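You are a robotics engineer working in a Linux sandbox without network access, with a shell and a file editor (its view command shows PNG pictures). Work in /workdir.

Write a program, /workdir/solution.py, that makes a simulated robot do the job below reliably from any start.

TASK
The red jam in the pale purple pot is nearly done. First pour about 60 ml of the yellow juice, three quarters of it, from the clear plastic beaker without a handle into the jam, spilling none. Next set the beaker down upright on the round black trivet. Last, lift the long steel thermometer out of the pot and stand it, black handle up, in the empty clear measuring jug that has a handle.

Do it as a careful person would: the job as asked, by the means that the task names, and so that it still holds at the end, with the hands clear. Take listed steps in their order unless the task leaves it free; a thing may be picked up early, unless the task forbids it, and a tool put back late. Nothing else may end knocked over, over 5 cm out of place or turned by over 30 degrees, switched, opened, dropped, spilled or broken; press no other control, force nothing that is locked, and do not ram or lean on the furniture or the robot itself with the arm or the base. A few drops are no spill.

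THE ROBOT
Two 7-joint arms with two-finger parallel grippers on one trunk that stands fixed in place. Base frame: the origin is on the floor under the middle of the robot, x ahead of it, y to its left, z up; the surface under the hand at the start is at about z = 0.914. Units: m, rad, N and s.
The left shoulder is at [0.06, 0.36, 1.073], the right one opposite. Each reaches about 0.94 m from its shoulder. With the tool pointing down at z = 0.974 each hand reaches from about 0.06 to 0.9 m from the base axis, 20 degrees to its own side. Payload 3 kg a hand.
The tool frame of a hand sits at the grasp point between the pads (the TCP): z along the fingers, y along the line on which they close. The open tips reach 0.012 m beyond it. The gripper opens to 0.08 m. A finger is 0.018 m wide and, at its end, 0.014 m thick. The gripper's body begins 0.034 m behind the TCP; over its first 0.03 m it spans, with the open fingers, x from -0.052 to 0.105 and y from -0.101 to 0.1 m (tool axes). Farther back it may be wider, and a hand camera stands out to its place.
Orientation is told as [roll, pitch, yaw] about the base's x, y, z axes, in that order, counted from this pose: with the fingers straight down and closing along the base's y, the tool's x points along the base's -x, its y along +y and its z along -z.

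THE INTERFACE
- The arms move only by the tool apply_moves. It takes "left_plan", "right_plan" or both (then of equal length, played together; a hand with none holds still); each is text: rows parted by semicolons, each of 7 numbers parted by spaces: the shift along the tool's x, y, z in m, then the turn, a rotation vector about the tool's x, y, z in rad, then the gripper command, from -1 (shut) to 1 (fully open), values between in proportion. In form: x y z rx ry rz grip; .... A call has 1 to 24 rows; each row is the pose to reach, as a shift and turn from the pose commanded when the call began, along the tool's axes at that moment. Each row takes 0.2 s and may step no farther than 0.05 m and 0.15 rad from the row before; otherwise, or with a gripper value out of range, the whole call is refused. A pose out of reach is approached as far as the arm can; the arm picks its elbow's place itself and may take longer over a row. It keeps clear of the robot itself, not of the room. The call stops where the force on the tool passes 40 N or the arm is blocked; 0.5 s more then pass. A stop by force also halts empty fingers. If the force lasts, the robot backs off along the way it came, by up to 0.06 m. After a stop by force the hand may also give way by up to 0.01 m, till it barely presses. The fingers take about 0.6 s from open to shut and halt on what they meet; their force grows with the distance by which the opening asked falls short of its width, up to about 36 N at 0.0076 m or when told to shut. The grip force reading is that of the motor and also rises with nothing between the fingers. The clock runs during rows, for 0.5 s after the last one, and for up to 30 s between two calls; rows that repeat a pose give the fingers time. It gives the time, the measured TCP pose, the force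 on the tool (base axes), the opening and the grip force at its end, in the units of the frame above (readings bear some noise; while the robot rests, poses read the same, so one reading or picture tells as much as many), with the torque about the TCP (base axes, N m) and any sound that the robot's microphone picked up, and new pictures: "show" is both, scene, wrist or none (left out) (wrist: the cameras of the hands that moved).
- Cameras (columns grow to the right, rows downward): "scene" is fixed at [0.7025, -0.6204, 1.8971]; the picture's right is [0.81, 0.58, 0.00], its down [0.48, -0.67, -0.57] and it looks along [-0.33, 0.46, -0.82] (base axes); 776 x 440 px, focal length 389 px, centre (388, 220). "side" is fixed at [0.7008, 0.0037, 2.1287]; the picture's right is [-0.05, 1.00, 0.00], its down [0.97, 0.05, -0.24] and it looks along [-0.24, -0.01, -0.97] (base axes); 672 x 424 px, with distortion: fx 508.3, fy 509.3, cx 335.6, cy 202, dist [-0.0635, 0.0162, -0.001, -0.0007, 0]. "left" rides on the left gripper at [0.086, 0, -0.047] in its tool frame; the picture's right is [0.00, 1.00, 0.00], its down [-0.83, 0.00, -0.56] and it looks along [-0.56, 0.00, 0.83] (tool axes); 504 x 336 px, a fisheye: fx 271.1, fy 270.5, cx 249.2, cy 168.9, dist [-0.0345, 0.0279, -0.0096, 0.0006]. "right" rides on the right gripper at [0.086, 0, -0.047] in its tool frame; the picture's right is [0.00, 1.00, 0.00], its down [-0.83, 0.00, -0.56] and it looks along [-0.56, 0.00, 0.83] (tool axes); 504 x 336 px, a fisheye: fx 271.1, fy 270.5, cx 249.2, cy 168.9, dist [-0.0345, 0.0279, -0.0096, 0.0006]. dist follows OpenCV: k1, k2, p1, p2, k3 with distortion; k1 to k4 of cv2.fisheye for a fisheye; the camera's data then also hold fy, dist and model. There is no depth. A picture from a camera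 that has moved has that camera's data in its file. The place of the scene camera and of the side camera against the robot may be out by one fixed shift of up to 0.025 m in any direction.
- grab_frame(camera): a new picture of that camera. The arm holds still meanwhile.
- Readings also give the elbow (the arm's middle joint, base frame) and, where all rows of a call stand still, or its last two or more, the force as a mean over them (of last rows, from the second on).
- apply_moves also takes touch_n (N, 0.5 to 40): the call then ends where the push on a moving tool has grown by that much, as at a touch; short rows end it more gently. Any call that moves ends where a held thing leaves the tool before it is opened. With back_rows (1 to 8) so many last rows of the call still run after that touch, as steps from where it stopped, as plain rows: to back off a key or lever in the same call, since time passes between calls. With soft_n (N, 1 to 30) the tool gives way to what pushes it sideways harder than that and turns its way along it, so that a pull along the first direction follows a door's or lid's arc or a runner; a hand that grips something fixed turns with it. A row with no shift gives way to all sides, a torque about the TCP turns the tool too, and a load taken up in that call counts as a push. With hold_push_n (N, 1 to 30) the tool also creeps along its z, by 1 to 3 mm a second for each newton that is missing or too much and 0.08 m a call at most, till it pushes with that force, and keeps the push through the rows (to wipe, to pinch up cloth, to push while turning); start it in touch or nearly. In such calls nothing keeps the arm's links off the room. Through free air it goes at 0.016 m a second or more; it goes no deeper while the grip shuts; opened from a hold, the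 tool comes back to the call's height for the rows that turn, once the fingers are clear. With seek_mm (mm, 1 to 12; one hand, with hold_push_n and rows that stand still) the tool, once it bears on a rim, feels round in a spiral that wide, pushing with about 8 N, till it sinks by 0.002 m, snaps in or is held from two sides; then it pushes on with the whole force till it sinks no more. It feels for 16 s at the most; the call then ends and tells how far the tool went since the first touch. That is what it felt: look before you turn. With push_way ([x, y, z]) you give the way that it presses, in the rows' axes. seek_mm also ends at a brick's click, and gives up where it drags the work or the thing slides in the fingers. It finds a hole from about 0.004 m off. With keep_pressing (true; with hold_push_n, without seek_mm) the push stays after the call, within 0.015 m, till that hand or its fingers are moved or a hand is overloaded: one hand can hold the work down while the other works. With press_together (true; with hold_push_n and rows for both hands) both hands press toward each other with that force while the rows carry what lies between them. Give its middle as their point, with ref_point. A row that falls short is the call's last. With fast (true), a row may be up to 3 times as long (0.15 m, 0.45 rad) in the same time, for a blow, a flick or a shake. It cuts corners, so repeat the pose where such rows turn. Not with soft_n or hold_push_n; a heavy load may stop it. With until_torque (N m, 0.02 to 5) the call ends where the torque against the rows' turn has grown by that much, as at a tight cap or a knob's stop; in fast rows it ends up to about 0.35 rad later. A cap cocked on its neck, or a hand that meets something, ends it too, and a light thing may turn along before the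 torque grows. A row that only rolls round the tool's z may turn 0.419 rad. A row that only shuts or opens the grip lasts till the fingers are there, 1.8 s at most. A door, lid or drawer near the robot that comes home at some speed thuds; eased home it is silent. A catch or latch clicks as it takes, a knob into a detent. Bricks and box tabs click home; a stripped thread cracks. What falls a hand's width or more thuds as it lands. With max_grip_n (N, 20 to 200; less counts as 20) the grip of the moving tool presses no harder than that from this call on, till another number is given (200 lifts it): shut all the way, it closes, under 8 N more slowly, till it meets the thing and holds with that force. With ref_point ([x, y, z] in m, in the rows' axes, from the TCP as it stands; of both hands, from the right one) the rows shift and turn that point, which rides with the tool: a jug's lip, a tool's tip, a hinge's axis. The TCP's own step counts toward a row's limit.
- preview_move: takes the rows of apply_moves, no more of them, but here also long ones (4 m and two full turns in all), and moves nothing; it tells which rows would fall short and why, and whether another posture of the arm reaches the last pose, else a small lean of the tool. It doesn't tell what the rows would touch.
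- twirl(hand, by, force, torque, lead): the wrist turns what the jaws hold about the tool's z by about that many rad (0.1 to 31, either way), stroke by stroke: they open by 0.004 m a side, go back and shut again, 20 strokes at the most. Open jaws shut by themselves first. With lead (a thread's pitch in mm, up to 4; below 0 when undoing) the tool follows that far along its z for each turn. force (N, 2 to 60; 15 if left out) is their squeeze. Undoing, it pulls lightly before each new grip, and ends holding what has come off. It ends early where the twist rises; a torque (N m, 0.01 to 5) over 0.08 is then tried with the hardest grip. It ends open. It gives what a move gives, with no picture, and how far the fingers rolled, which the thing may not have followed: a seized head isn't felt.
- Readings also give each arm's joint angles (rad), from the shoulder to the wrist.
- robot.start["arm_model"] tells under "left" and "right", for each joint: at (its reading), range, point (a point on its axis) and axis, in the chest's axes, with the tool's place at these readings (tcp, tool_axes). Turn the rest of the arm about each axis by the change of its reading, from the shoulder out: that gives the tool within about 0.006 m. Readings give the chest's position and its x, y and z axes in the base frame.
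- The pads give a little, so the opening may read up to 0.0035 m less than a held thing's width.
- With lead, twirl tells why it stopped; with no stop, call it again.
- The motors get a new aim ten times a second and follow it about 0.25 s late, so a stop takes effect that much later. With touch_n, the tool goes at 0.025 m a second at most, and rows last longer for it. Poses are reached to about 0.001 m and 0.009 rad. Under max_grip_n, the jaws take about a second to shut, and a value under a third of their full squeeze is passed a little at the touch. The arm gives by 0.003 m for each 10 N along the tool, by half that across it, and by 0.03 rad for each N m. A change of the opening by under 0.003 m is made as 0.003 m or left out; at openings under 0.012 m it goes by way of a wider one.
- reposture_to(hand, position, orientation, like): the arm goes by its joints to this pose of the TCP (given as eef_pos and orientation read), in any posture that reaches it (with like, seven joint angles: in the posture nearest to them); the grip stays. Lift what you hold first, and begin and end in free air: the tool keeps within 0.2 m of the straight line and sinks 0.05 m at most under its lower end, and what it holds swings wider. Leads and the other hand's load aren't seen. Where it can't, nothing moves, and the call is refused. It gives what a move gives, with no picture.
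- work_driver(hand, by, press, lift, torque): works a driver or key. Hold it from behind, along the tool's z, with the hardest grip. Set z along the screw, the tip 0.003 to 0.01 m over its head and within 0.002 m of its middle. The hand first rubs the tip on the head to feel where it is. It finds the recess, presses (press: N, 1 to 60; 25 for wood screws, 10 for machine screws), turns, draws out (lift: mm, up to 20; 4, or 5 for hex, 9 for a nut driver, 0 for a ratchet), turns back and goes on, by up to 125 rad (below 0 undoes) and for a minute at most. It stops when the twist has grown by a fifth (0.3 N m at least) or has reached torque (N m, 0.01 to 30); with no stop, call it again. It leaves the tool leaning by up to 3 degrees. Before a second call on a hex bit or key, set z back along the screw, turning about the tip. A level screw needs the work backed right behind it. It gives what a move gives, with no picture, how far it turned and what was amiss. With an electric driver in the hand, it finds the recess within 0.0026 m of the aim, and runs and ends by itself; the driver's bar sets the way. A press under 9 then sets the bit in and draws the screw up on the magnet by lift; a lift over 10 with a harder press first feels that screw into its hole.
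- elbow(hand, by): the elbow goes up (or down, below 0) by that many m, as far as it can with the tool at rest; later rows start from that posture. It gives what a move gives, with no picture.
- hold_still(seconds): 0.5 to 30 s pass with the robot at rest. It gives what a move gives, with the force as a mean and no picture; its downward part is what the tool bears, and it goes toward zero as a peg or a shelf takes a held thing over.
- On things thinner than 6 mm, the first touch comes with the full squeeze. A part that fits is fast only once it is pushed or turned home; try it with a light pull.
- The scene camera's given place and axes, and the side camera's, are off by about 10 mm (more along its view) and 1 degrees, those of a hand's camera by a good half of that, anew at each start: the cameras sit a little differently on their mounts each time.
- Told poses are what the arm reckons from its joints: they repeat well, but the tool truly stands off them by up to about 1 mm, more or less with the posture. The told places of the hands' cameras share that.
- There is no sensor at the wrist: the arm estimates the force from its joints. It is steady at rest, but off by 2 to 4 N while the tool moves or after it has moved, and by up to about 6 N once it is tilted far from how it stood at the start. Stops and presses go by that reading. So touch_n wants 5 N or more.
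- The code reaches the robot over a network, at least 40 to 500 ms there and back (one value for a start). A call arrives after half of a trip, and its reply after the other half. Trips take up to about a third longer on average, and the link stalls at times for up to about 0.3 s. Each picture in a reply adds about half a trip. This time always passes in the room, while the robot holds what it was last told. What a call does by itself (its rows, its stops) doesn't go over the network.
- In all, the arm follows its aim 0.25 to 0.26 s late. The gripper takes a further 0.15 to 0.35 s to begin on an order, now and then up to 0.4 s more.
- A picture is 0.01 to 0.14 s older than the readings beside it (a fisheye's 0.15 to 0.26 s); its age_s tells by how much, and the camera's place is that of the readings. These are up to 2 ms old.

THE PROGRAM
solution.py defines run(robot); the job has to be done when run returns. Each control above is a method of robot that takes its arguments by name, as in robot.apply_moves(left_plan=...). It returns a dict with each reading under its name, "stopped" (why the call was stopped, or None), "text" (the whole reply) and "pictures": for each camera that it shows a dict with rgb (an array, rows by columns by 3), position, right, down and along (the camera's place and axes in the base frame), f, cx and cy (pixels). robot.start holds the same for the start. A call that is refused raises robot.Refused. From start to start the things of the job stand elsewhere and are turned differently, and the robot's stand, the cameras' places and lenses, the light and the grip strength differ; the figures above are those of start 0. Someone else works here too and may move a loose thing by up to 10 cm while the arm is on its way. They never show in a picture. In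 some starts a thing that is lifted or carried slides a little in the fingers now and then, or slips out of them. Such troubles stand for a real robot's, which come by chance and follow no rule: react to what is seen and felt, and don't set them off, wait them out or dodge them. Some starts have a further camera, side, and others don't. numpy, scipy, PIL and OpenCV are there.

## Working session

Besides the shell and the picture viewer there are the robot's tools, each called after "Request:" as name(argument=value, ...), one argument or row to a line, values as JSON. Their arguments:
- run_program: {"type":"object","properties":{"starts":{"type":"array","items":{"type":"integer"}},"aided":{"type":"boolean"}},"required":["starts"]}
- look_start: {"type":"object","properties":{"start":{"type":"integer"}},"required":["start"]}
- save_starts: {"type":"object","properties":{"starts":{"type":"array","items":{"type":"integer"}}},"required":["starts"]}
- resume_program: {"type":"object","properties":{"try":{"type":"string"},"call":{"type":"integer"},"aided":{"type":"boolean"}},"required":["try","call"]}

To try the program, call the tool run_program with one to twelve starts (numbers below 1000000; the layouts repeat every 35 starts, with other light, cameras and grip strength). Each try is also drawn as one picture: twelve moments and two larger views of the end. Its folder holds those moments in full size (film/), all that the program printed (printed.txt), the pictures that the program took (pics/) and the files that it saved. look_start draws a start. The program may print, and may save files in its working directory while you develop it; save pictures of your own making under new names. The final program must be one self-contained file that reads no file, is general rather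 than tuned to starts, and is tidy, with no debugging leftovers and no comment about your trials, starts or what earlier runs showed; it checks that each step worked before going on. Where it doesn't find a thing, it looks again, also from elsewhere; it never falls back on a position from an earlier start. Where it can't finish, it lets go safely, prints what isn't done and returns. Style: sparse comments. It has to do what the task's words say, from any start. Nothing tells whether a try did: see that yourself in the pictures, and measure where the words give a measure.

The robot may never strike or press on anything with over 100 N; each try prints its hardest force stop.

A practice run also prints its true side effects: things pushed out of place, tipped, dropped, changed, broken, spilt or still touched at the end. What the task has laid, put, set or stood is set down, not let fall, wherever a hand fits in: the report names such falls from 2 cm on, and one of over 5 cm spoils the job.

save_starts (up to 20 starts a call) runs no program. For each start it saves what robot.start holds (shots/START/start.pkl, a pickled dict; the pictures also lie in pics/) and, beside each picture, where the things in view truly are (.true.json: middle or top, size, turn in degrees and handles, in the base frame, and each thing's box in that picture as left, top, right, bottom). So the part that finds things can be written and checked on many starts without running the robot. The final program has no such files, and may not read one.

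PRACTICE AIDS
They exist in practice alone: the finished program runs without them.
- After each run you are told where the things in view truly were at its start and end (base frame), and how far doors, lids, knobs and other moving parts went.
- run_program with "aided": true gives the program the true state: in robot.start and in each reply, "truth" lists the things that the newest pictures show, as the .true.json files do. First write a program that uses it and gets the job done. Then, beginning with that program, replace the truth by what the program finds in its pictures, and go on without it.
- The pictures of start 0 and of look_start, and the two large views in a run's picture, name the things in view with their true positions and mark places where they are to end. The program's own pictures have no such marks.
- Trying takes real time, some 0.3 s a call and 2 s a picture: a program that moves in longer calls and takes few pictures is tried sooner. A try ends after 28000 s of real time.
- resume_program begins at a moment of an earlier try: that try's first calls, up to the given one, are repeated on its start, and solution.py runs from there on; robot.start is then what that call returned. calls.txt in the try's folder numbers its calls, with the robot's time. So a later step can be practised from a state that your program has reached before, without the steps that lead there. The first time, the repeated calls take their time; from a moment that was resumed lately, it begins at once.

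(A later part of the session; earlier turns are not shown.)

```bash
cd /workdir; ls; ls runs | tail -20; wc -l parts/*
```

```text
build_aided.sh
build_dev.sh
cache
cal.py
dev.py
ed.py
fake.py
fix004.npy
lib.py
lib0.py
log.json
mklib.sh
mont.py
o1.txt
o2.txt
p1.py
p2.py
p3.py
p4.py
p5.py
p6.py
parts
pics
runs
shots
solution.py
start0
t1.py
t10.py
t11.py
t12.py
t13.py
t14.py
t15.py
t16.py
t17.py
t18.py
t18b.py
t19.py
t2.py
t20.py
t21.py
t22.py
t23.py
t24.py
t25.py
t26.py
t27.py
t28.py
t3.py
t30.py
t31.py
t32.py
t33.py
t34.py
t35.py
t36.py
t37.py
t38.py
t39.py
t4.py
t40.py
t5.py
t6.py
t7.py
t8.py
t9.py
tab.py
tf.py
v
why.py
025_start173
025_start174
026_start166
026_start167
026_start168
026_start169
027_start166
027_start167
027_start168
027_start169
027_start171
027_start172
028_start166
028_start169
029_start167
029_start169
029_start170
029_start171
029_start173
029_start174
    85 parts/a_base.py
   124 parts/b_view.py
    85 parts/base0.py
   166 parts/c_find.py
    93 parts/c_fit.py
    75 parts/c_juice.py
    13 parts/consts.py
   307 parts/d_motion.py
   436 parts/e_job.py
    33 parts/exp1.py
    61 parts/exp2.py
    15 parts/exp3.py
    44 parts/exp4.py
    92 parts/fit0.py
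    83 parts/harness.py
    25 parts/hook_creep.py
    19 parts/hook_drop.py
    14 parts/hook_rest.py
    39 parts/hook_slip.py
    15 parts/hook_spat.py
     4 parts/hook_therm.py
    16 parts/hook_trace.py
   300 parts/job_aided.py
    56 parts/kin0.py
   129 parts/vis0.py
  2329 total
```

```bash
cd /workdir; cat parts/e_job.py
```

```text
def pinched(sign):
    """The beaker's pose in the tool frame when the fingers pinch its wall; its x points to them."""
    slant = turn([0, np.arctan(BEAKER_FLARE), 0])
    R = slant @ np.array([[0.0, sign, 0.0], [sign, 0.0, 0.0], [0.0, 0.0, -1.0]])
    return inverse((np.array([PINCH_RADIUS, 0, PINCH_HEIGHT]), R))


def tipped(lip, way, lean):
    """The beaker's pose when it leans that way with its lip at, or while nothing flows above, the given point."""
    axes = turn(UP * (way + np.pi)) @ turn([0, -lean, 0])
    lift = BEAKER_HEIGHT * max(np.cos(lean + 6 * DEG) - np.cos(72 * DEG), 0)
    return lip + UP * lift - axes @ [-beaker_radius(BEAKER_HEIGHT), 0, BEAKER_HEIGHT], axes


def from_above(height, distance):
    return lambda place: [[view_pose(place + UP * height, distance, yaw, 86)] for yaw in range(-150, 151, 30)]


ASIDE = (0.42, 0.46, 1.31, -75, 50)
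BEAKER_BALLS = np.array([(*p, 0.009) for h in (0.008, 0.094) for p in ring(UP * h, beaker_radius(h) - 0.004, 8)]
                        + [(0, 0, h, 0.038) for h in (0.038, 0.064)])
THERMOMETER_BALLS = np.array([(a, 0.004, h, 0.014) for a in (-0.016, 0.016) for h in np.linspace(-0.152, 0.06, 9)])


class Job:
    def __init__(self, robot):
        room = self.room = Room()
        self.left, self.right = Arm(robot, "left", room), Arm(robot, "right", room)
        self.left.other, self.right.other = self.right, self.left
        self.pot = Round(room, "pot", POT_CIRCLES, POT_REACH, POT_HEIGHT, 0.22)
        self.beaker = Round(room, "beaker", beaker_circles(JUICE_ML), 0.045, BEAKER_HEIGHT, 0.2)
        self.trivet = Round(room, "trivet", TRIVET_CIRCLES, TRIVET_RADIUS, TRIVET_HEIGHT, 0.25)
        self.jug = Round(room, "jug", JUG_CIRCLES, JUG_REACH, JUG_HEIGHT, 0.33)
        self.thermometer, self.spatula, self.grasp = None, None, None
        self.juice, self.start = JUICE_ML, None

    def look_from(self, arm, x, y, z, yaw, dip):
        arm.travel([[(np.array([x, arm.sign * y, z]), view_pose(np.zeros(3), 0, arm.sign * yaw, dip)[1])]])
        return arm.look()

    def survey(self):
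        room, views = self.room, {"left": [], "right": []}
        room.level = TOP + 0.336
        for arm in (self.left, self.right):
            arm.go(np.array([min(arm.p[0], 0.45), arm.p[1], 1.34]))
        outer = [(0.42, 0.48, 1.31, 0, 76), ASIDE]
        inner = [(0.45, 0.14, 1.33, 0, 72), (0.42, 0.2, 1.33, 60, 62)]
        for arm, stops in ((self.left, outer[::-1]), (self.right, inner + outer), (self.left, inner)):
            views[arm.side] += [self.look_from(arm, *stop) for stop in stops]
        for arm in (self.left, self.right):
            arm.fix = find_mount(views[arm.side])
        views = views["left"] + views["right"]
        room.edge = find_edge(views)
        for thing in (self.pot, self.beaker, self.trivet, self.jug):
            thing.put(thing.search(views)[0])
        if not self.note_pot(views):
            self.find_pot()
        room.level = TOP

    def note_pot(self, views):
        """Finds the pot and what stands in it."""
        if not self.pot.find(views, self.pot.place, LAST_ROW):
            return False
        way, score = find_spatula(views, self.pot.place)
        if self.spatula is None or score > 0.35:
            self.spatula = way
        self.room.rods["spatula"] = (*(self.pot.place + SPATULA[[2, -1]] @ turn(UP * self.spatula).T), 0.02)
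        pose, score = find_clipped(views, self.pot.place)
        if score > 1:
            self.note_thermometer(pose)
        return score > 1

    def note_thermometer(self, pose):
        self.thermometer = middle, F = pose
        self.room.rods["thermometer"] = (middle - 0.06 * F[:, 2], middle + 0.145 * F[:, 2], 0.036)

    def note_beaker(self, place):
        self.beaker.level = TOP + TRIVET_HEIGHT * (apart(place, self.trivet.place) < TRIVET_RADIUS)
        self.beaker.circles = beaker_circles(self.juice)
        self.beaker.put(at_height(place, self.beaker.level))

    def find_pot(self):
        arm = self.right
        for yaws in ((0, 60), (-60, 120), (30, -30)):
            views = []
            for yaw in yaws:
                arm.travel([[view_pose(self.pot.place + UP * 0.12, d, yaw + off, dip)]
                            for d in (0.42, 0.48) for off in (0, -20, 20) for dip in (60, 75)])
                views.append(arm.look())
            if self.note_pot(views) or self.pot.find(views) and self.note_pot(views):
                self.look_from(arm, *ASIDE)
                return
        raise Trouble("the pot with the thermometer wasn't found")

    def sight(self, arm, thing, poses, lowest=FINGER_ROW, **travel):
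        """Goes to one of poses(place) and finds the thing from there; follows it if it stands elsewhere."""
        guess = thing.place
        others = list(ring(guess, 0.1, 4)) + [np.array([self.room.edge + x, arm.sign * y, thing.level])
                                              for x in (0.12, 0.25) for y in (0.2, 0.4, 0.58)]
        for _ in range(14):
            try:
                i = arm.travel(poses(guess), **travel)
                views = [arm.look()]
            except NoWay:
                views = []
            if views and (thing.find(views, guess, lowest) or thing.find(views, None, lowest)):
                if apart(thing.place, guess) < 0.012:
                    return i
                guess = thing.place
            elif others:
                guess = others.pop(0)
            else:
                break
        raise Trouble("the %s wasn't found" % thing.name)

    def take_beaker(self):
        arm, beaker = self.left, self.beaker
        held, ways = pinched(arm.sign), np.arange(0, 360, 15) * DEG
        for _ in range(5):
            arm.jaws(PINCH_GAP)
            self.sight(arm, beaker, from_above(0.03, 0.25))
            self.note_beaker(beaker.place)
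            grasps = [chained((beaker.place, turn(UP * way)), inverse(held)) for way in ways]
            options = [[(p - 0.06 * R[:, 2], R), (p, R), (p + UP * 0.06, R)] for p, R in grasps]
            above, grasp, lifted = options[arm.travel(options, 0.3 * np.maximum(np.cos(ways), 0), near=("beaker",))]
            if not beaker.stays([arm.look()], 0.006):
                continue
            if arm.go(*grasp, step=0.005, touch_n=8) and beaker.stays([arm.look()], 0.008):
                arm.jaws(0)
                if 0.001 < arm.width < 0.009:
                    arm.hold(held, BEAKER_BALLS)
                    del self.room.drums["beaker"]
                    arm.go(*lifted, step=0.012)
                    return
                arm.jaws(PINCH_GAP)
            arm.go(*above, step=0.015)
        raise Trouble("the beaker couldn't be grasped")

    def read_juice(self, doubt):
        """Measures the juice in the held beaker, and notes how the beaker lies in the fingers."""
        arm, readings = self.left, []
        for _ in range(3):
            ml, held, share = gauge(arm.look(1.0), (arm.at, arm.axes), pinched(arm.sign), self.juice, doubt)
            if share > 0.4:
                readings.append(ml)
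                arm.hold(held, BEAKER_BALLS)
                if share > 0.5 and abs(ml - self.juice) < 4:
                    break
        if readings:
            self.juice = np.median(readings)

    def tip(self, spout, lean, spin=0.06):
        arm = self.left
        leans = np.linspace(np.arccos((arm.R @ arm.held[1])[2, 2]), lean, 7)[1:]
        if not arm.follow([arm.carrying(*tipped(*spout, a)) for a in leans], spin=spin):
            raise Trouble("the beaker couldn't be tipped")

    def over_pot(self):
        """Brings the beaker over the jam, as upright as the arm's reach allows, and leans it, not yet pouring.
        Gives the point for its lip with the way it leans, and the lean at which it came."""
        arm, pot = self.left, self.pot
        plans = [(shift + UP * h, way, lean) for way in np.arange(0, 360, 15) * DEG for lean in CARRY_LEANS
                 for shift in [np.zeros(3), *ring(np.zeros(3), 0.035, 6)] for h in (0.06, 0.085, 0.12)]
        for _ in range(4):
            towards = bearing(arm.chain.point[0] - pot.place)
            spatula = np.linspace(0.025, 0.12, 10)[:, None] * heading(self.spatula)
            costs = [4 * p[2] + 4 * np.hypot(*p[:2]) + 0.1 * (1 - np.cos(way - towards)) + 1.5 * lean ** 2
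                     + 15 * max(0.045 - apart(p + 0.02 * heading(way), spatula.T).min(), 0) for p, way, lean in plans]
            rim = pot.place + UP * POT_HEIGHT
            options = [[arm.carrying(*tipped(rim + p, way, a)) for a in (lean, READ_LEAN, 65 * DEG, 85 * DEG)] for p, way, lean in plans]
            p, way, lean = plans[arm.travel(options, costs, keep=120)]
            spout = rim + p, way
            self.tip(spout, READ_LEAN)
            views = [arm.look(), arm.other.look()]
            if pot.stays(views, 0.012):
                return spout, lean
            self.tip(spout, lean)
            if not self.note_pot(views):
                arm.travel(self.uprights(self.beaker.place, 0.05))
                self.find_pot()
        raise Trouble("the pot doesn't stay in its place")

    def measure_out(self, spout):
        """Tips the beaker to the lean at which a quarter of the juice stays, reads the rest and corrects it."""
        self.read_juice(20)
        self.start = self.start or self.juice
        keep, bias, spare = self.start * (1 - POUR_SHARE), 0.0, 0.5
        for _ in range(5):
            if self.juice < keep + 5:
                break
            last = tip_angle(keep + spare) + bias
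            self.tip(spout, tip_angle(self.juice) + bias - 7 * DEG)
            self.tip(spout, last, 0.015)
            self.juice = keep + spare
            self.left.rest(2.5)
            self.tip(spout, 52 * DEG)
            self.read_juice(20)
            bias, spare = np.clip(last - tip_angle(self.juice), -5 * DEG, 5 * DEG), 2
        if abs(self.juice - keep) > 10:
            print("The amount isn't right: %.0f ml were poured." % (self.start - self.juice))

    def pour(self):
        if not self.left.held:
            self.take_beaker()
        spout, lean = self.over_pot()
        try:
            self.measure_out(spout)
        finally:
            if self.left.held:
                self.tip(spout, lean)

    def lower(self, arm, pose, over, under):
        """Lowers the held thing till it bears on something; tells whether it did so within that much of the pose."""
        arm.go(*raised(pose, over), step=0.01, touch_n=8)
        for push in (5, 7):
            if arm.go(*raised(pose, -under), step=0.002, touch_n=push):
                return False
            if arm.at[2] - pose[0][2] < 0.005:
                break
        return arm.at[2] - pose[0][2] < over

    def uprights(self, place, height):
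        poses = [self.left.carrying(place + UP * height, turn(UP * way)) for way in np.arange(0, 360, 20) * DEG]
        return [[raised(pose, 0.07), raised(pose, 0.012)] for pose in poses]

    def leave_beaker(self, place):
        arm = self.left
        arm.release(PINCH_GAP)
        arm.go(arm.p - 0.07 * arm.R[:, 2], step=0.015)
        self.note_beaker(place)

    def set_beaker_down(self):
        arm, beaker, trivet = self.left, self.beaker, self.trivet
        for _ in range(4):
            if not arm.held:
                self.take_beaker()
            i = self.sight(arm, trivet, lambda p: self.uprights(p, TRIVET_HEIGHT), LAST_ROW, near=("trivet",))
            self.read_juice(1)
            above, near = self.uprights(trivet.place, TRIVET_HEIGHT)[i]
            if not self.lower(arm, raised(near, -0.012), 0.025, 0.02):
                arm.go(*above, step=0.015)
                continue
            self.leave_beaker(trivet.place)
            self.sight(arm, beaker, from_above(0.03, 0.25))
            if trivet.find([arm.look()], trivet.place) and apart(beaker.place, trivet.place) < 0.04:
                self.park(arm)
                return
        raise Trouble("the beaker doesn't stand on the trivet")

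    def inspect_thermometer(self):
        """Looks at the thermometer on the rim from two sides and fits its handle."""
        arm, views = self.right, []
        middle, F = self.thermometer
        angles = [(yaw, dip) for yaw in range(-120, 121, 15) for dip in (30, 45, 60)]
        for side in (-30, 30):
            costs = [abs(wrap(2 * ((yaw - side) * DEG - bearing(F[:, 1])))) + 0.01 * abs(dip - 40) for yaw, dip in angles]
            arm.travel([[view_pose(middle + 0.1 * F[:, 2], 0.24, *angle)] for angle in angles], costs, keep=30)
            views.append(arm.look())
        if not self.note_pot(views):
            self.find_pot()
            return False
        # After a slip the clip may hold it higher than before.
        fits = [fit_handle(views, raised(self.thermometer, h)) for h in ((0, 0.012, 0.024, 0.036) if self.grasp else (0,))]
        pose, shares = max(fits, key=lambda fit: sum(fit[1]))
        self.note_thermometer(pose)
        return min(shares) > 0.3 and max(shares) > 0.5

    def take_thermometer(self):
        arm = self.right
        slants = [(slant * DEG, way) for slant in (50, 60, 70, 80, 90) for way in (1, -1)]
        for _ in range(5):
            arm.jaws(0.08)
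            if not self.inspect_thermometer():
                continue
            middle, F = self.thermometer
            _, out, up = F.T
            options = []
            for slant, way in slants:
                x, z = up * np.sin(slant) + way * out * np.cos(slant), way * out * np.sin(slant) - up * np.cos(slant)
                p, R = middle + GRIP_HEIGHT * up - 0.002 * z, np.stack([x, np.cross(z, x), z], 1)
                options.append([(p - 0.06 * z, R), (p, R), (p + 0.055 * up, R),
                                (at_height(p - 0.09 * out, TOP + 0.431), turn(np.cross(up, UP)) @ R)])
            costs = [0.23 * abs(slant - 60 * DEG) + 0.1 * (way < 0) for slant, way in slants]
            before, grasp, drawn, lifted = options[arm.travel(options, costs, near=("thermometer",))]
            pose, shares = fit_handle([arm.look()], self.thermometer)
            if shares[0] < 0.3 or np.linalg.norm(pose[0] - middle + GRIP_HEIGHT * (pose[1][:, 2] - up)) > 0.007:
                continue
            if arm.go(*grasp, step=0.005, touch_n=7):
                arm.jaws(0)
                if 0.03 < arm.width < 0.046:
                    self.grasp = grasp, drawn, lifted
                    self.feel_thermometer()
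                    if arm.go(*drawn, step=0.008):
                        out_of_pot = arm.go(*lifted)
                        del self.room.rods["thermometer"]
                        if not out_of_pot:
                            raise Trouble("the thermometer doesn't come out of the pot")
                        return
                    arm.go(*grasp, step=0.004, touch_n=10)
                arm.release(0.08)
            arm.go(*before, step=0.01)
        raise Trouble("the thermometer couldn't be grasped")

    def clip_back(self):
        arm, (grasp, drawn, lifted) = self.right, self.grasp
        arm.travel([[lifted]])
        arm.go(*drawn, touch_n=10)
        arm.go(*grasp, step=0.003, touch_n=15)
        arm.release(0.08)
        arm.go(arm.p - 0.06 * arm.R[:, 2], step=0.01)
        self.note_thermometer(self.thermometer)

    def feel_thermometer(self):
        """Notes how the thermometer hangs in the hand: its loop tapers, so the opening tells how far it has slid."""
        middle, F = chained(inverse(self.grasp[0]), self.thermometer)
        slid = np.interp(self.right.width, [0.0354, 0.0362, 0.0385, 0.0407], [0.018, 0.011, 0, -0.012])
        self.right.hold((middle + slid * F[:, 2], F), THERMOMETER_BALLS)

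    def hanging(self, foot, yaw, lean):
        """The hand's pose with the thermometer's foot there, its face towards yaw and its handle leaning that way."""
        axes = turn(UP * (yaw + np.pi / 2)) @ turn([lean, 0, 0])
        return self.right.carrying(foot + FOOT_DEPTH * axes[:, 2], axes)

    def facing_jug(self, place):
        """Poses with the thermometer in the hand from which the camera sees the jug past it."""
        options = []
        for yaw in np.arange(0, 360, 15) * DEG:
            for height in (0.44, 0.49):
                R = self.hanging(place, yaw, -15 * DEG * np.sign(self.right.held[1][2, 1]))[1]
                ray = R @ CAMERA_AXES @ [0, -0.15, 1]
                options.append([(place + UP * 0.07 + ray * height / ray[2] - R @ CAMERA_AT, R)])
        return options

    def stand_in_jug(self, shift):
        """Lowers the thermometer into the jug, `shift` beside its middle, leans it on the rim and lets go."""
        arm, yaws, options = self.right, np.arange(0, 360, 15) * DEG, []
        self.feel_thermometer()
        for yaw in yaws:
            poses = [self.hanging(self.jug.place + UP * (JUG_FLOOR + height) + (shift + ahead) * heading(yaw), yaw, lean * DEG)
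                     for height, ahead, lean in ((JUG_HEIGHT + 0.04, 0, 0), (0.1, 0, 0), (0.035, 0.028, 7.3))]
            # The open fingers go a little lower before they draw back, to pass under the tie on the loop.
            p, R = raised(poses[-1], -0.047)
            back = -0.06 * unit(R[:, 2] * [1, 1, 0])
            options.append(poses + [(p, R), (p + back, R), (p + 2 * back + UP * 0.04, R)])
        above, inside, leaning, low, *away = options[arm.travel(options, 0.15 * np.abs(np.cos(yaws)), near=("jug",), empty=3)]
        if arm.go(*inside, step=0.005, touch_n=7) and arm.go(*leaning, step=0.015) and self.lower(arm, raised(leaning, -0.035), 0.03, 0.045):
            arm.release(0.05)
            if arm.p[2] > low[0][2]:
                arm.go(*low, step=0.005)
            arm.jaws(0.08)
            arm.follow(away, 0.01)
            self.room.rods["standing"] = (at_height(low[0], TOP + 0.12), low[0] + UP * 0.04, 0.05)
            return True
        arm.follow([inside, above] if arm.p[2] < inside[0][2] else [above], 0.015)
        return False

    def in_jug(self):
        """Checks that the black handle stands over the jug."""
        arm, jug = self.right, self.jug
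        for yaw in (None, 0, -60, 60):
            if yaw is not None:
                arm.travel([[view_pose(jug.place + UP * 0.26, 0.26, yaw + off, dip)] for off in (0, -20, 20) for dip in (35, 50)])
            pose, shares = find_leaning([arm.look()], jug.place)
            if shares[0] > 0.4:
                self.note_thermometer(pose)
                return True
        return False

    def stand_thermometer(self):
        arm, jug = self.right, self.jug
        if arm.held:
            self.clip_back()
        elif "standing" in self.room.rods and self.in_jug():
            return self.park(arm)
        self.sight(arm, jug, from_above(0.07, 0.3))
        self.take_thermometer()
        for shift in (0, 0, 0.025, -0.025):
            self.sight(arm, jug, self.facing_jug, 200)
            if self.stand_in_jug(shift):
                if not self.in_jug():
                    raise Trouble("the thermometer isn't seen standing in the jug")
                return self.park(arm)
        raise Trouble("the thermometer couldn't be lowered into the jug")

    def park(self, arm):
        places = [np.array([0.36, 0.5, 1.33]) if arm is self.left else at_height(arm.p - 0.05 * arm.R[:, 2], 1.35)]
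        places += [np.array([0.33, arm.sign * y, 1.36]) for y in (0.2, 0.35)]
        arm.travel([[(p, DOWN if k or arm is self.left else arm.R)] for k, p in enumerate(places)], [0, 1, 1])
        if arm is self.left:
            arm.raise_elbow()

    def attempt(self, step):
        """Does the step, beginning it anew if it goes wrong."""
        for _ in range(2):
            try:
                return step()
            except Slipped as slip:
                slip.arm.go(slip.arm.p + UP * 0.05, step=0.015)
                if slip.arm is self.left:
                    self.note_beaker(slip.place)
            except Trouble as trouble:
                print("Trying again: %s." % trouble)
                for arm in (self.left, self.right):
                    arm.raise_elbow()
                    arm.variety += 0.2
        return step()

    def put_back(self):
        """Sets down what the hands still hold: the beaker where it stood or on the trivet, the thermometer on the pot's rim."""
        arm, places = self.left, [self.beaker.place, self.trivet.place + UP * TRIVET_HEIGHT]
        if arm.held:
            options = [option for place in places for option in self.uprights(place, 0)]
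            i = arm.travel(options, near=("trivet",))
            self.lower(arm, raised(options[i][1], -0.012), 0.04, 0.02)
            self.leave_beaker(places[2 * i // len(options)])
            self.park(arm)
        if self.right.held:
            self.clip_back()


def run(robot):
    job = Job(robot)
    steps = [("finding the things", job.survey), ("pouring the juice", job.pour),
             ("setting the beaker on the trivet", job.set_beaker_down), ("standing the thermometer in the jug", job.stand_thermometer)]
    for k, (_, step) in enumerate(steps):
        try:
            job.attempt(step)
        except Trouble as trouble:
            print("Not done: %s (%s)." % (", ".join(name for name, _ in steps[k:]), trouble))
            try:
                job.attempt(job.put_back)
            except Trouble as trouble:
                print("What the hand holds couldn't be set down (%s)." % trouble)
            return
```

```bash
cd /workdir; cat parts/a_base.py parts/consts.py parts/d_motion.py
```

```text
import cv2
import numpy as np
from scipy.optimize import brentq, least_squares
from scipy.spatial.transform import Rotation

TOP = 0.914
UP = np.array([0.0, 0.0, 1.0])
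DOWN = np.diag([-1.0, 1.0, -1.0])
DEG = np.pi / 180
CAMERA_AT = np.array([0.086, 0.0, -0.047])
CAMERA_AXES = np.array([[0.0, -0.82703, -0.56216], [1.0, 0.0, 0.0], [0.0, -0.56216, 0.82703]])


class Trouble(Exception):
    """A step did not work."""


class NoWay(Trouble):
    """No free way to the pose was found."""


class Slipped(Trouble):
    """The held thing has left the fingers of that arm, at that place."""

    def __init__(self, arm, place):
        super().__init__("it slipped out of the %s hand" % arm.side)
        self.arm, self.place = arm, place


def unit(v):
    v = np.asarray(v, float)
    return v / np.linalg.norm(v, axis=-1, keepdims=True)


def turn(v):
    v = np.array(v, float)
    return Rotation.from_rotvec(v.reshape(-1, 3)).as_matrix().reshape(v.shape + (3,))


def rotvec(R):
    return Rotation.from_matrix(R.reshape(-1, 3, 3)).as_rotvec().reshape(R.shape[:-1])


def heading(a):
    return np.stack([np.cos(a), np.sin(a), 0 * np.asarray(a, float)], -1)


def bearing(v):
    return np.arctan2(v[..., 1], v[..., 0])


def wrap(a):
    return (a + np.pi) % (2 * np.pi) - np.pi


def at_height(p, z):
    return np.array([p[0], p[1], z])


def apart(a, b):
    return np.hypot(a[0] - b[0], a[1] - b[1])


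def ring(middle, radius, n=90):
    return np.asarray(middle) + radius * heading(np.arange(n) * 2 * np.pi / n)


def chained(a, b):
    return a[0] + a[1] @ b[0], a[1] @ b[1]


def inverse(pose):
    return -pose[1].T @ pose[0], pose[1].T


def raised(pose, height):
    return pose[0] + UP * height, pose[1]


def view_pose(target, distance, yaw, dip):
    """The hand's pose that has its camera look at the target."""
    along = heading(yaw * DEG) * np.cos(dip * DEG) - UP * np.sin(dip * DEG)
    right = heading((yaw + 90) * DEG)
    R = np.stack([right, np.cross(along, right), along], 1) @ CAMERA_AXES.T
    return target - distance * along - R @ CAMERA_AT, R

JUICE_ML, POUR_SHARE = 80.0, 0.75
CLUTTER_BACK, CLUTTER_UP, CUPBOARD_BACK, CUPBOARD_UP, SIDE_LIMIT = 0.405, 0.1, 0.41, 0.465, 0.79
POT_HEIGHT, POT_REACH = 0.122, 0.186
BEAKER_HEIGHT, BEAKER_FLOOR, BEAKER_BORE, BEAKER_FLARE = 0.102, 0.002, 0.0337, 0.085
PINCH_HEIGHT, PINCH_RADIUS, PINCH_GAP, LIP_HEAD = 0.077, 0.0393, 0.044, 0.0023
TRIVET_RADIUS, TRIVET_HEIGHT = 0.09, 0.018
JUG_HEIGHT, JUG_FLOOR, JUG_REACH = 0.145, 0.004, 0.11
CLIP_RADIUS, CLIP_HEIGHT, CLIP_LEAN = 0.1328, 0.1668, 8 * DEG
FOOT_DEPTH, GRIP_HEIGHT, LOOP_RADIUS = 0.1635, 0.111, 0.0046
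CARRY_LEANS, READ_LEAN = np.array([10, 25, 38]) * DEG, 45 * DEG
LEAST_GAP, BARRED = 0.008, 100.0
FINGER_ROW, LAST_ROW = 246, 332


class Chain:
    """Kinematics of one arm, for many postures at once."""

    def __init__(self, model, chest):
        self.q0 = np.array(model["at"])
        self.low, self.high = np.array(model["range"]).T
        self.point = P = np.array(model["point"]) + chest
        self.axis = A = unit(model["axis"])
        self.tcp = np.array(model["tcp"]) + chest
        self.tool = Rotation.from_matrix(np.array(model["tool_axes"]).T).as_matrix()
        self.cross = [np.cross(np.eye(3), a) for a in A]
        back = np.sign((P[3] - P[4]) @ A[4]) * A[4]
        balls = [(2, P[2], 0.08), (2, (P[1] + P[2]) / 2, 0.075), (3, P[3], 0.09)]
        balls += [(4, P[4] + back * s, 0.065) for s in (0.08, 0.16, 0.24, 0.32)]
        balls += [(4, P[4] + back * s + A[5] * k, 0.055) for s in (0, 0.08, 0.16) for k in (-0.07, 0.07)]
        balls += [(5, P[5], 0.065), (5, (P[5] + self.tcp - 0.21 * self.tool[:, 2]) / 2, 0.065)]
        self.links, self.radii = [b[:2] for b in balls], np.array([b[2] for b in balls])

    def forward(self, q):
        R, t = np.tile(np.eye(3), (len(q), 1, 1)), np.zeros((len(q), 3))
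        frames, points, axes = [], [], []
        for i, K in enumerate(self.cross):
            points.append(R @ self.point[i] + t)
            axes.append(R @ self.axis[i])
            a = (q[:, i] - self.q0[i])[:, None, None]
            R = R @ (np.eye(3) + np.sin(a) * K + (1 - np.cos(a)) * (K @ K))
            t = points[-1] - R @ self.point[i]
            frames.append((R, t))
        p, axes = R @ self.tcp + t, np.stack(axes, 2)
        J = np.concatenate([np.cross(axes, p[:, :, None] - np.stack(points, 2), axis=1), 0.25 * axes], 1)
        return p, R @ self.tool, J, frames

    def body(self, frames):
        return np.stack([frames[i][0] @ c + frames[i][1] for i, c in self.links], 1)

    def track(self, q, p, R, rounds=3):
        """Moves the postures q on to nearby poses; gives the postures, the misses and the links' balls."""
        for k in range(rounds + 1):
            at, axes, J, frames = self.forward(q)
            miss = np.concatenate([p - at, 0.25 * rotvec(R @ axes.transpose(0, 2, 1))], 1)
            if k == rounds:
                return q, np.linalg.norm(miss, axis=1), self.body(frames)
            solver = J.transpose(0, 2, 1) @ np.linalg.inv(J @ J.transpose(0, 2, 1) + 2e-4 * np.eye(6))
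            away = 0.15 * (np.maximum(self.low + 0.3 - q, 0) - np.maximum(q - self.high + 0.3, 0))
            step = away + (solver @ (miss - (J @ away[..., None])[..., 0])[..., None])[..., 0]
            q = np.clip(q + np.clip(step, -0.3, 0.3), self.low, self.high)

    def slack(self, q):
        return np.minimum(np.minimum(q - self.low, self.high - q).min(-1), q[..., 3] - 0.55)


class Room:
    """What the arms keep clear of: drums (middle of the top, radius), rods (two ends, radius), counter and cupboard."""

    def __init__(self):
        self.edge, self.level = 0.24, TOP
        self.drums, self.rods = {}, {}

    def gap(self, points, radii, skip=()):
        x, y, z = np.moveaxis(points, -1, 0)
        gaps = np.maximum(z - self.level, self.edge - 0.04 - x)
        gaps = np.minimum(gaps, np.maximum(self.edge + CLUTTER_BACK - x, z - TOP - CLUTTER_UP))
        gaps = np.minimum(gaps, np.maximum(self.edge + CUPBOARD_BACK - x, TOP + CUPBOARD_UP - z))
        gaps = np.minimum(gaps, SIDE_LIMIT - np.abs(y))
        for name, (top, radius) in self.drums.items():
            if name not in skip:
                out, over = np.hypot(x - top[0], y - top[1]) - radius, z - top[2]
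                gaps = np.minimum(gaps, np.hypot(np.maximum(out, 0), np.maximum(over, 0)) + np.minimum(np.maximum(out, over), 0))
        for name, (a, b, radius) in self.rods.items():
            if name not in skip:
                s = np.clip((points - a) @ (b - a) / ((b - a) @ (b - a) + 1e-9), 0, 1)
                gaps = np.minimum(gaps, np.linalg.norm(points - a - s[..., None] * (b - a), axis=-1) - radius)
        return (gaps - radii).min(-1)


def crowding(gap):
    return np.where(gap < LEAST_GAP, BARRED, 0) + 250 * np.maximum(0.045 - gap, 0) ** 2


def yaw_and_lean(R):
    """Splits an orientation into a turn about the vertical and a lean in the turned frame."""
    x, y, z, w = Rotation.from_matrix(R @ DOWN).as_quat()
    yaw = 2 * np.arctan2(z, w)
    return yaw, rotvec(turn(-UP * yaw) @ R @ DOWN)


def between(a, b, s):
    """Poses on the straight way from a to b."""
    s = np.asarray(s)[..., None]
    return a[0] + (b[0] - a[0]) * s, turn(rotvec(b[1] @ a[1].swapaxes(-1, -2)) * s) @ a[1]


def eased(poses, step, spin, ramp):
    """Cuts the way through the poses into the rows of one or more calls, each of which starts and ends gently."""
    effort = [max(np.linalg.norm(b[0] - a[0]) / step, np.linalg.norm(rotvec(b[1] @ a[1].T)) / spin) + 1e-6
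              for a, b in zip(poses, poses[1:])]
    run = np.r_[0, np.cumsum(effort)]
    speeds = [np.minimum(np.minimum(np.arange(n) + 1, n - np.arange(n)) / ramp, 1) for n in range(1, 25)]
    calls = int(run[-1] / speeds[-1].sum()) + 1
    shares = np.cumsum(np.tile(next(s for s in speeds if calls * s.sum() > run[-1]), calls))
    legs = np.interp(shares * run[-1] / shares[-1], run, np.arange(len(run))) * (1 - 1e-9)
    return [[between(poses[int(s)], poses[int(s) + 1], s % 1) for s in part] for part in legs.reshape(calls, -1)]


class Arm:
    def __init__(self, robot, side, room):
        self.robot, self.side, self.room = robot, side, room
        self.sign = 1 if side == "left" else -1
        self.chain = Chain(robot.start["arm_model"][side], np.array(robot.start["chest position"]))
        self.fix, self.other, self.variety = np.zeros(6), None, 0.0
        self.grip, self.held, self.load = 1.0, None, []
        self.read(robot.start)
        self.p, self.R = self.at, self.axes

    def read(self, reply):
        self.reply = reply
        self.at = np.array(reply[self.side + "_eef_pos"], float)
        self.axes = Rotation.from_euler("xyz", reply[self.side + "_orientation"]).as_matrix() @ DOWN
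        self.width = reply[self.side + "_grip_width"]
        self.joints = np.array(reply[self.side + "_joint angles"], float)

    def check_load(self):
        if self.held and self.width < 0.001:
            place = self.at + self.axes @ self.held[0]
            self.held, self.load = None, []
            raise Slipped(self, place)

    def hold(self, held, balls):
        """Notes a thing in the hand by its pose in the tool frame and the balls that cover it in its own."""
        self.held, self.load = held, [(*(held[0] + held[1] @ b[:3]), b[3]) for b in balls]

    def carrying(self, place, axes):
        """The hand's pose that brings the held thing to that pose."""
        return chained((place, axes), inverse(self.held))

    def release(self, width):
        self.held, self.load = None, []
        self.jaws(width)

    def hand(self):
        """Balls (x, y, z, radius) that cover the hand, in the tool frame."""
        balls = [(0, y, -0.064, 0.033) for y in (-0.075, -0.045, -0.015, 0.015, 0.045, 0.075)]
        balls += [(-0.028, 0, -0.062, 0.03), (0.087, 0, -0.053, 0.026), (0.06, 0, -0.09, 0.025)]
        balls += [(0, 0, -0.125, 0.062), (0, 0, -0.17, 0.056), (0, 0, -0.225, 0.058)]
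        for s in (-1, 1):
            balls += [(0, s * (self.width / 2 + 0.007), 0.002, 0.012), (0, s * (self.width / 2 + 0.015), -0.02, 0.014)]
        return balls

    def note_other(self):
        other = self.other
        elbow, wrist = other.chain.body(other.chain.forward(other.joints[None])[3])[0][[2, -2]]
        palm, camera = (other.at + other.axes @ c for c in ([0, 0, -0.06], CAMERA_AT))
        self.room.rods.update(forearm=(elbow, wrist, 0.12), wrist=(wrist, palm, 0.11), camera=(palm, camera, 0.04))

    def hand_gap(self, p, R, skip=(), loaded=True):
        balls = np.array(self.hand() + (self.load if loaded else []))
        return self.room.gap(p[..., None, :] + np.einsum("...ij,kj->...ki", R, balls[:, :3]), balls[:, 3], skip)

    def ways(self, goal, n):
        """Candidate ways from here to the goal pose, n poses each."""
        a, b = self.p, goal[0]
        shoulder = self.chain.point[0]
        (yaw0, lean0), (yaw1, lean1) = yaw_and_lean(self.R), yaw_and_lean(goal[1])
        swing = bearing(b - shoulder) - bearing(a - shoulder)
        spins = wrap(yaw1 - yaw0) + np.array([0, -2 * np.pi, 2 * np.pi])
        middle = (self.chain.low[6] + self.chain.high[6]) / 2
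        off = np.abs(self.joints[6] + self.sign * (spins - swing) - middle)
        spins = spins[off < max(3.4, off.min() + 0.01)]
        across = heading(bearing(b - a) + np.pi / 2)
        corners = [(a + (b - a) / 3, a + (b - a) * 2 / 3)]
        for z in sorted({max(a[2], b[2], h) for h in (0, 1.2, 1.28, 1.36, 1.42)}):
            c, d = at_height(a, z), at_height(b, z)
            corners += [(c, d)] + [(c, (c + d) / 2 + across * s) for s in (-0.2, -0.1, 0.1, 0.2) if z < 1.3]
            corners += [(c - [0.12, 0, 0], d - [0.12, 0, 0]), ((c + d) / 2, d)]
        corners += [((a + b) / 2 + across * s, b - goal[1][:, 2] * 0.1) for s in (-0.15, 0, 0.15)]
        s = np.arange(1, n + 1) / n
        lines = []
        for c, d in corners:
            points = np.array([a, c, d, b])
            run = np.r_[0, np.cumsum(np.linalg.norm(np.diff(points, axis=0), axis=1) + 0.01)]
            p = np.stack([np.interp(np.r_[0, s] * run[-1], run, points[:, k]) for k in range(3)], 1)
            for _ in range(4 if self.held else 1):
                p[1:-1] = (p[:-2] + 2 * p[1:-1] + p[2:]) / 4
            lines.append((p[1:], run[-1]))
        for spin in spins:
            for begin, end in ((0, 1), (0.25, 0.75), (0, 0.5), (0.5, 1)):
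                t = np.clip((s - begin) / (end - begin), 0, 1)[:, None]
                R = turn(UP * (yaw0 + spin * t)) @ turn(lean0 + (lean1 - lean0) * t) @ DOWN
                for p, length in lines:
                    yield p, R, length + 0.08 * abs(spin) + 0.03 * (end - begin < 1)

    def choose(self, options, costs=0.0, near=(), keep=24, empty=0):
        """The best of the options, each a list of poses: a free way to the first, then straight on through the rest.
        Things named in `near` may be touched after the first pose; the last `empty` poses are without the load.
        Gives the option's number and the way to its first pose."""
        self.note_other()
        P, R = (np.array([[pose[k] for pose in poses[:1] + poses] for poses in options])[:, :, None] for k in (0, 1))
        legs = between((P[:, :-1], R[:, :-1]), (P[:, 1:], R[:, 1:]), [0.25, 0.5, 0.75, 1])
        P, R = (part.reshape(len(options), -1, *part.shape[3:])[:, 3:] for part in legs)
        gaps = [self.hand_gap(P[:, k], R[:, k], near, k < P.shape[1] - 4 * empty) for k in range(P.shape[1])]
        costs = crowding(np.min(gaps, 0)) + costs + self.variety * np.random.random(len(options))
        order = [i for i in np.argsort(costs) if costs[i] < BARRED / 2][:6 * keep]
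        for k in range(0, len(order), keep):
            found = self.best_way([(i, P[i], R[i], costs[i]) for i in order[k:k + keep]], max(12, 300 // len(options)))
            if found:
                return found
        raise NoWay("the %s arm has no free way" % self.side)

    def best_way(self, tails, each, n=24):
        """Plays the most promising ways through with the arm's model, then has the robot confirm the best."""
        ease = np.maximum(LEAST_GAP + 0.03 - self.hand_gap(self.p, self.R), 0) * np.maximum(1 - np.arange(n) / 5, 0)
        picks = []
        for i, tail_p, tail_R, tail_cost in tails:
            p, R, cost = (np.array(part) for part in zip(*self.ways((tail_p[0], tail_R[0]), n)))
            cost = cost + tail_cost + crowding((self.hand_gap(p, R) + ease).min(1))
            picks += [(i, np.r_[p[k], tail_p], np.r_[R[k], tail_R], cost[k]) for k in np.argsort(cost)[:each]]
        index, p, R, cost = (np.array(part) for part in zip(*picks))
        q, slack, miss, gap = np.tile(self.joints, (len(p), 1)), 9.0, 0.0, 9.0
        for k in range(p.shape[1]):
            q, off, body = self.chain.track(q, p[:, k], R[:, k])
            settle = max(1 - k / 6, 0)
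            slack, miss = np.minimum(slack, self.chain.slack(q) + 0.3 * settle), np.maximum(miss, off)
            gap = np.minimum(gap, self.room.gap(body, self.chain.radii) + 0.05 * settle)
        cost = cost + crowding(gap - 0.005) + BARRED * (miss > 0.008) + 5 * np.maximum(0.4 - slack, 0) ** 2 + 2 * (slack < 0.06)
        for _ in range(40):
            k = cost.argmin()
            if cost[k] > BARRED / 2:
                break
            if self.reaches(p[k], R[k]):
                return index[k], list(zip(p[k, :n], R[k, :n]))
            cost = cost + np.exp(-np.linalg.norm(R - R[k], axis=(2, 3)).max(1) - 10 * np.linalg.norm(p - p[k], axis=2).max(1))
            cost[k] = np.inf
        return None

    def rows(self, poses):
        rows, spin = [], np.zeros(3)
        for p, R in poses:
            short = rotvec(self.R.T @ R)
            spin = min((short, short - 2 * np.pi * unit(short + 1e-12)), key=lambda v: np.linalg.norm(v - spin))
            rows.append(np.r_[self.R.T @ (p - self.p), spin, self.grip])
        return {self.side + "_plan": "; ".join(" ".join("%.5f" % v for v in row) for row in rows)}

    def reaches(self, p, R):
        some = np.unique(np.linspace(1, len(p) - 1, 24).round().astype(int))
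        try:
            return "fall short" not in self.robot.preview_move(**self.rows(zip(p[some], R[some])))["text"]
        except self.robot.Refused:
            return False

    def follow(self, poses, step=None, spin=None, tries=3, **options):
        """Goes through the poses, more gently with a load; tells whether the hand got to the end."""
        pace = (0.024, 0.09, 4) if self.held else (0.04, 0.13, 2)
        parts = eased([(self.p, self.R)] + list(poses), step or pace[0], spin or pace[1], pace[2])
        for k, rows in enumerate(parts):
            try:
                self.read(self.robot.apply_moves(**self.rows(rows), **options))
            except self.robot.Refused:
                # A call that breaks off may have moved the hand: go on from where it is.
                self.rest(0.5)
                self.p, self.R = self.at, self.axes
                done = np.argmin([np.linalg.norm(p - self.p) + 0.2 * np.linalg.norm(R - self.R) for p, R in rows])
                return tries > 0 and self.follow(sum(parts[k + 1:], rows[done:]), step, spin, tries - 1, **options)
            short = self.reply["stopped"] or "out of reach" in self.reply["text"] or np.linalg.norm(self.at - rows[-1][0]) > 0.015
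            self.p, self.R = (self.at, self.axes) if short else rows[-1]
            if "left the tool" in str(self.reply["stopped"]):
                self.rest(1.0)
            self.check_load()
            if short:
                return False
        return True

    def go(self, p, R=None, **options):
        return self.follow([(p, self.R if R is None else R)], **options)

    def travel(self, options, costs=0.0, **limits):
        """Goes to the first pose of the best option and gives that option's number."""
        for _ in range(3):
            i, way = self.choose(options, costs, **limits)
            if self.follow(way):
                return i
        raise Trouble("the %s arm was stopped on its way" % self.side)

    def insist(self, call):
        """Repeats a call that goes nowhere till the robot accepts it."""
        for k in range(5):
            try:
                return call(k)
            except self.robot.Refused as refusal:
                reason = refusal
        raise Trouble(str(reason))

    def raise_elbow(self):
        self.read(self.insist(lambda k: self.robot.elbow(hand=self.side, by=0.25)))

    def jaws(self, width):
        self.grip = float(np.clip(width / 0.04 - 1, -1, 1))
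        self.read(self.insist(lambda k: self.robot.apply_moves(**self.rows([(self.p, self.R)]))))

    def rest(self, seconds):
        self.read(self.insist(lambda k: self.robot.hold_still(seconds=0.5 if k else seconds)))
        self.check_load()

    def look(self, seconds=0.5):
        self.rest(seconds)
        return View(self.insist(lambda k: self.robot.grab_frame(camera=self.side))["pictures"][self.side], self.fix)
```

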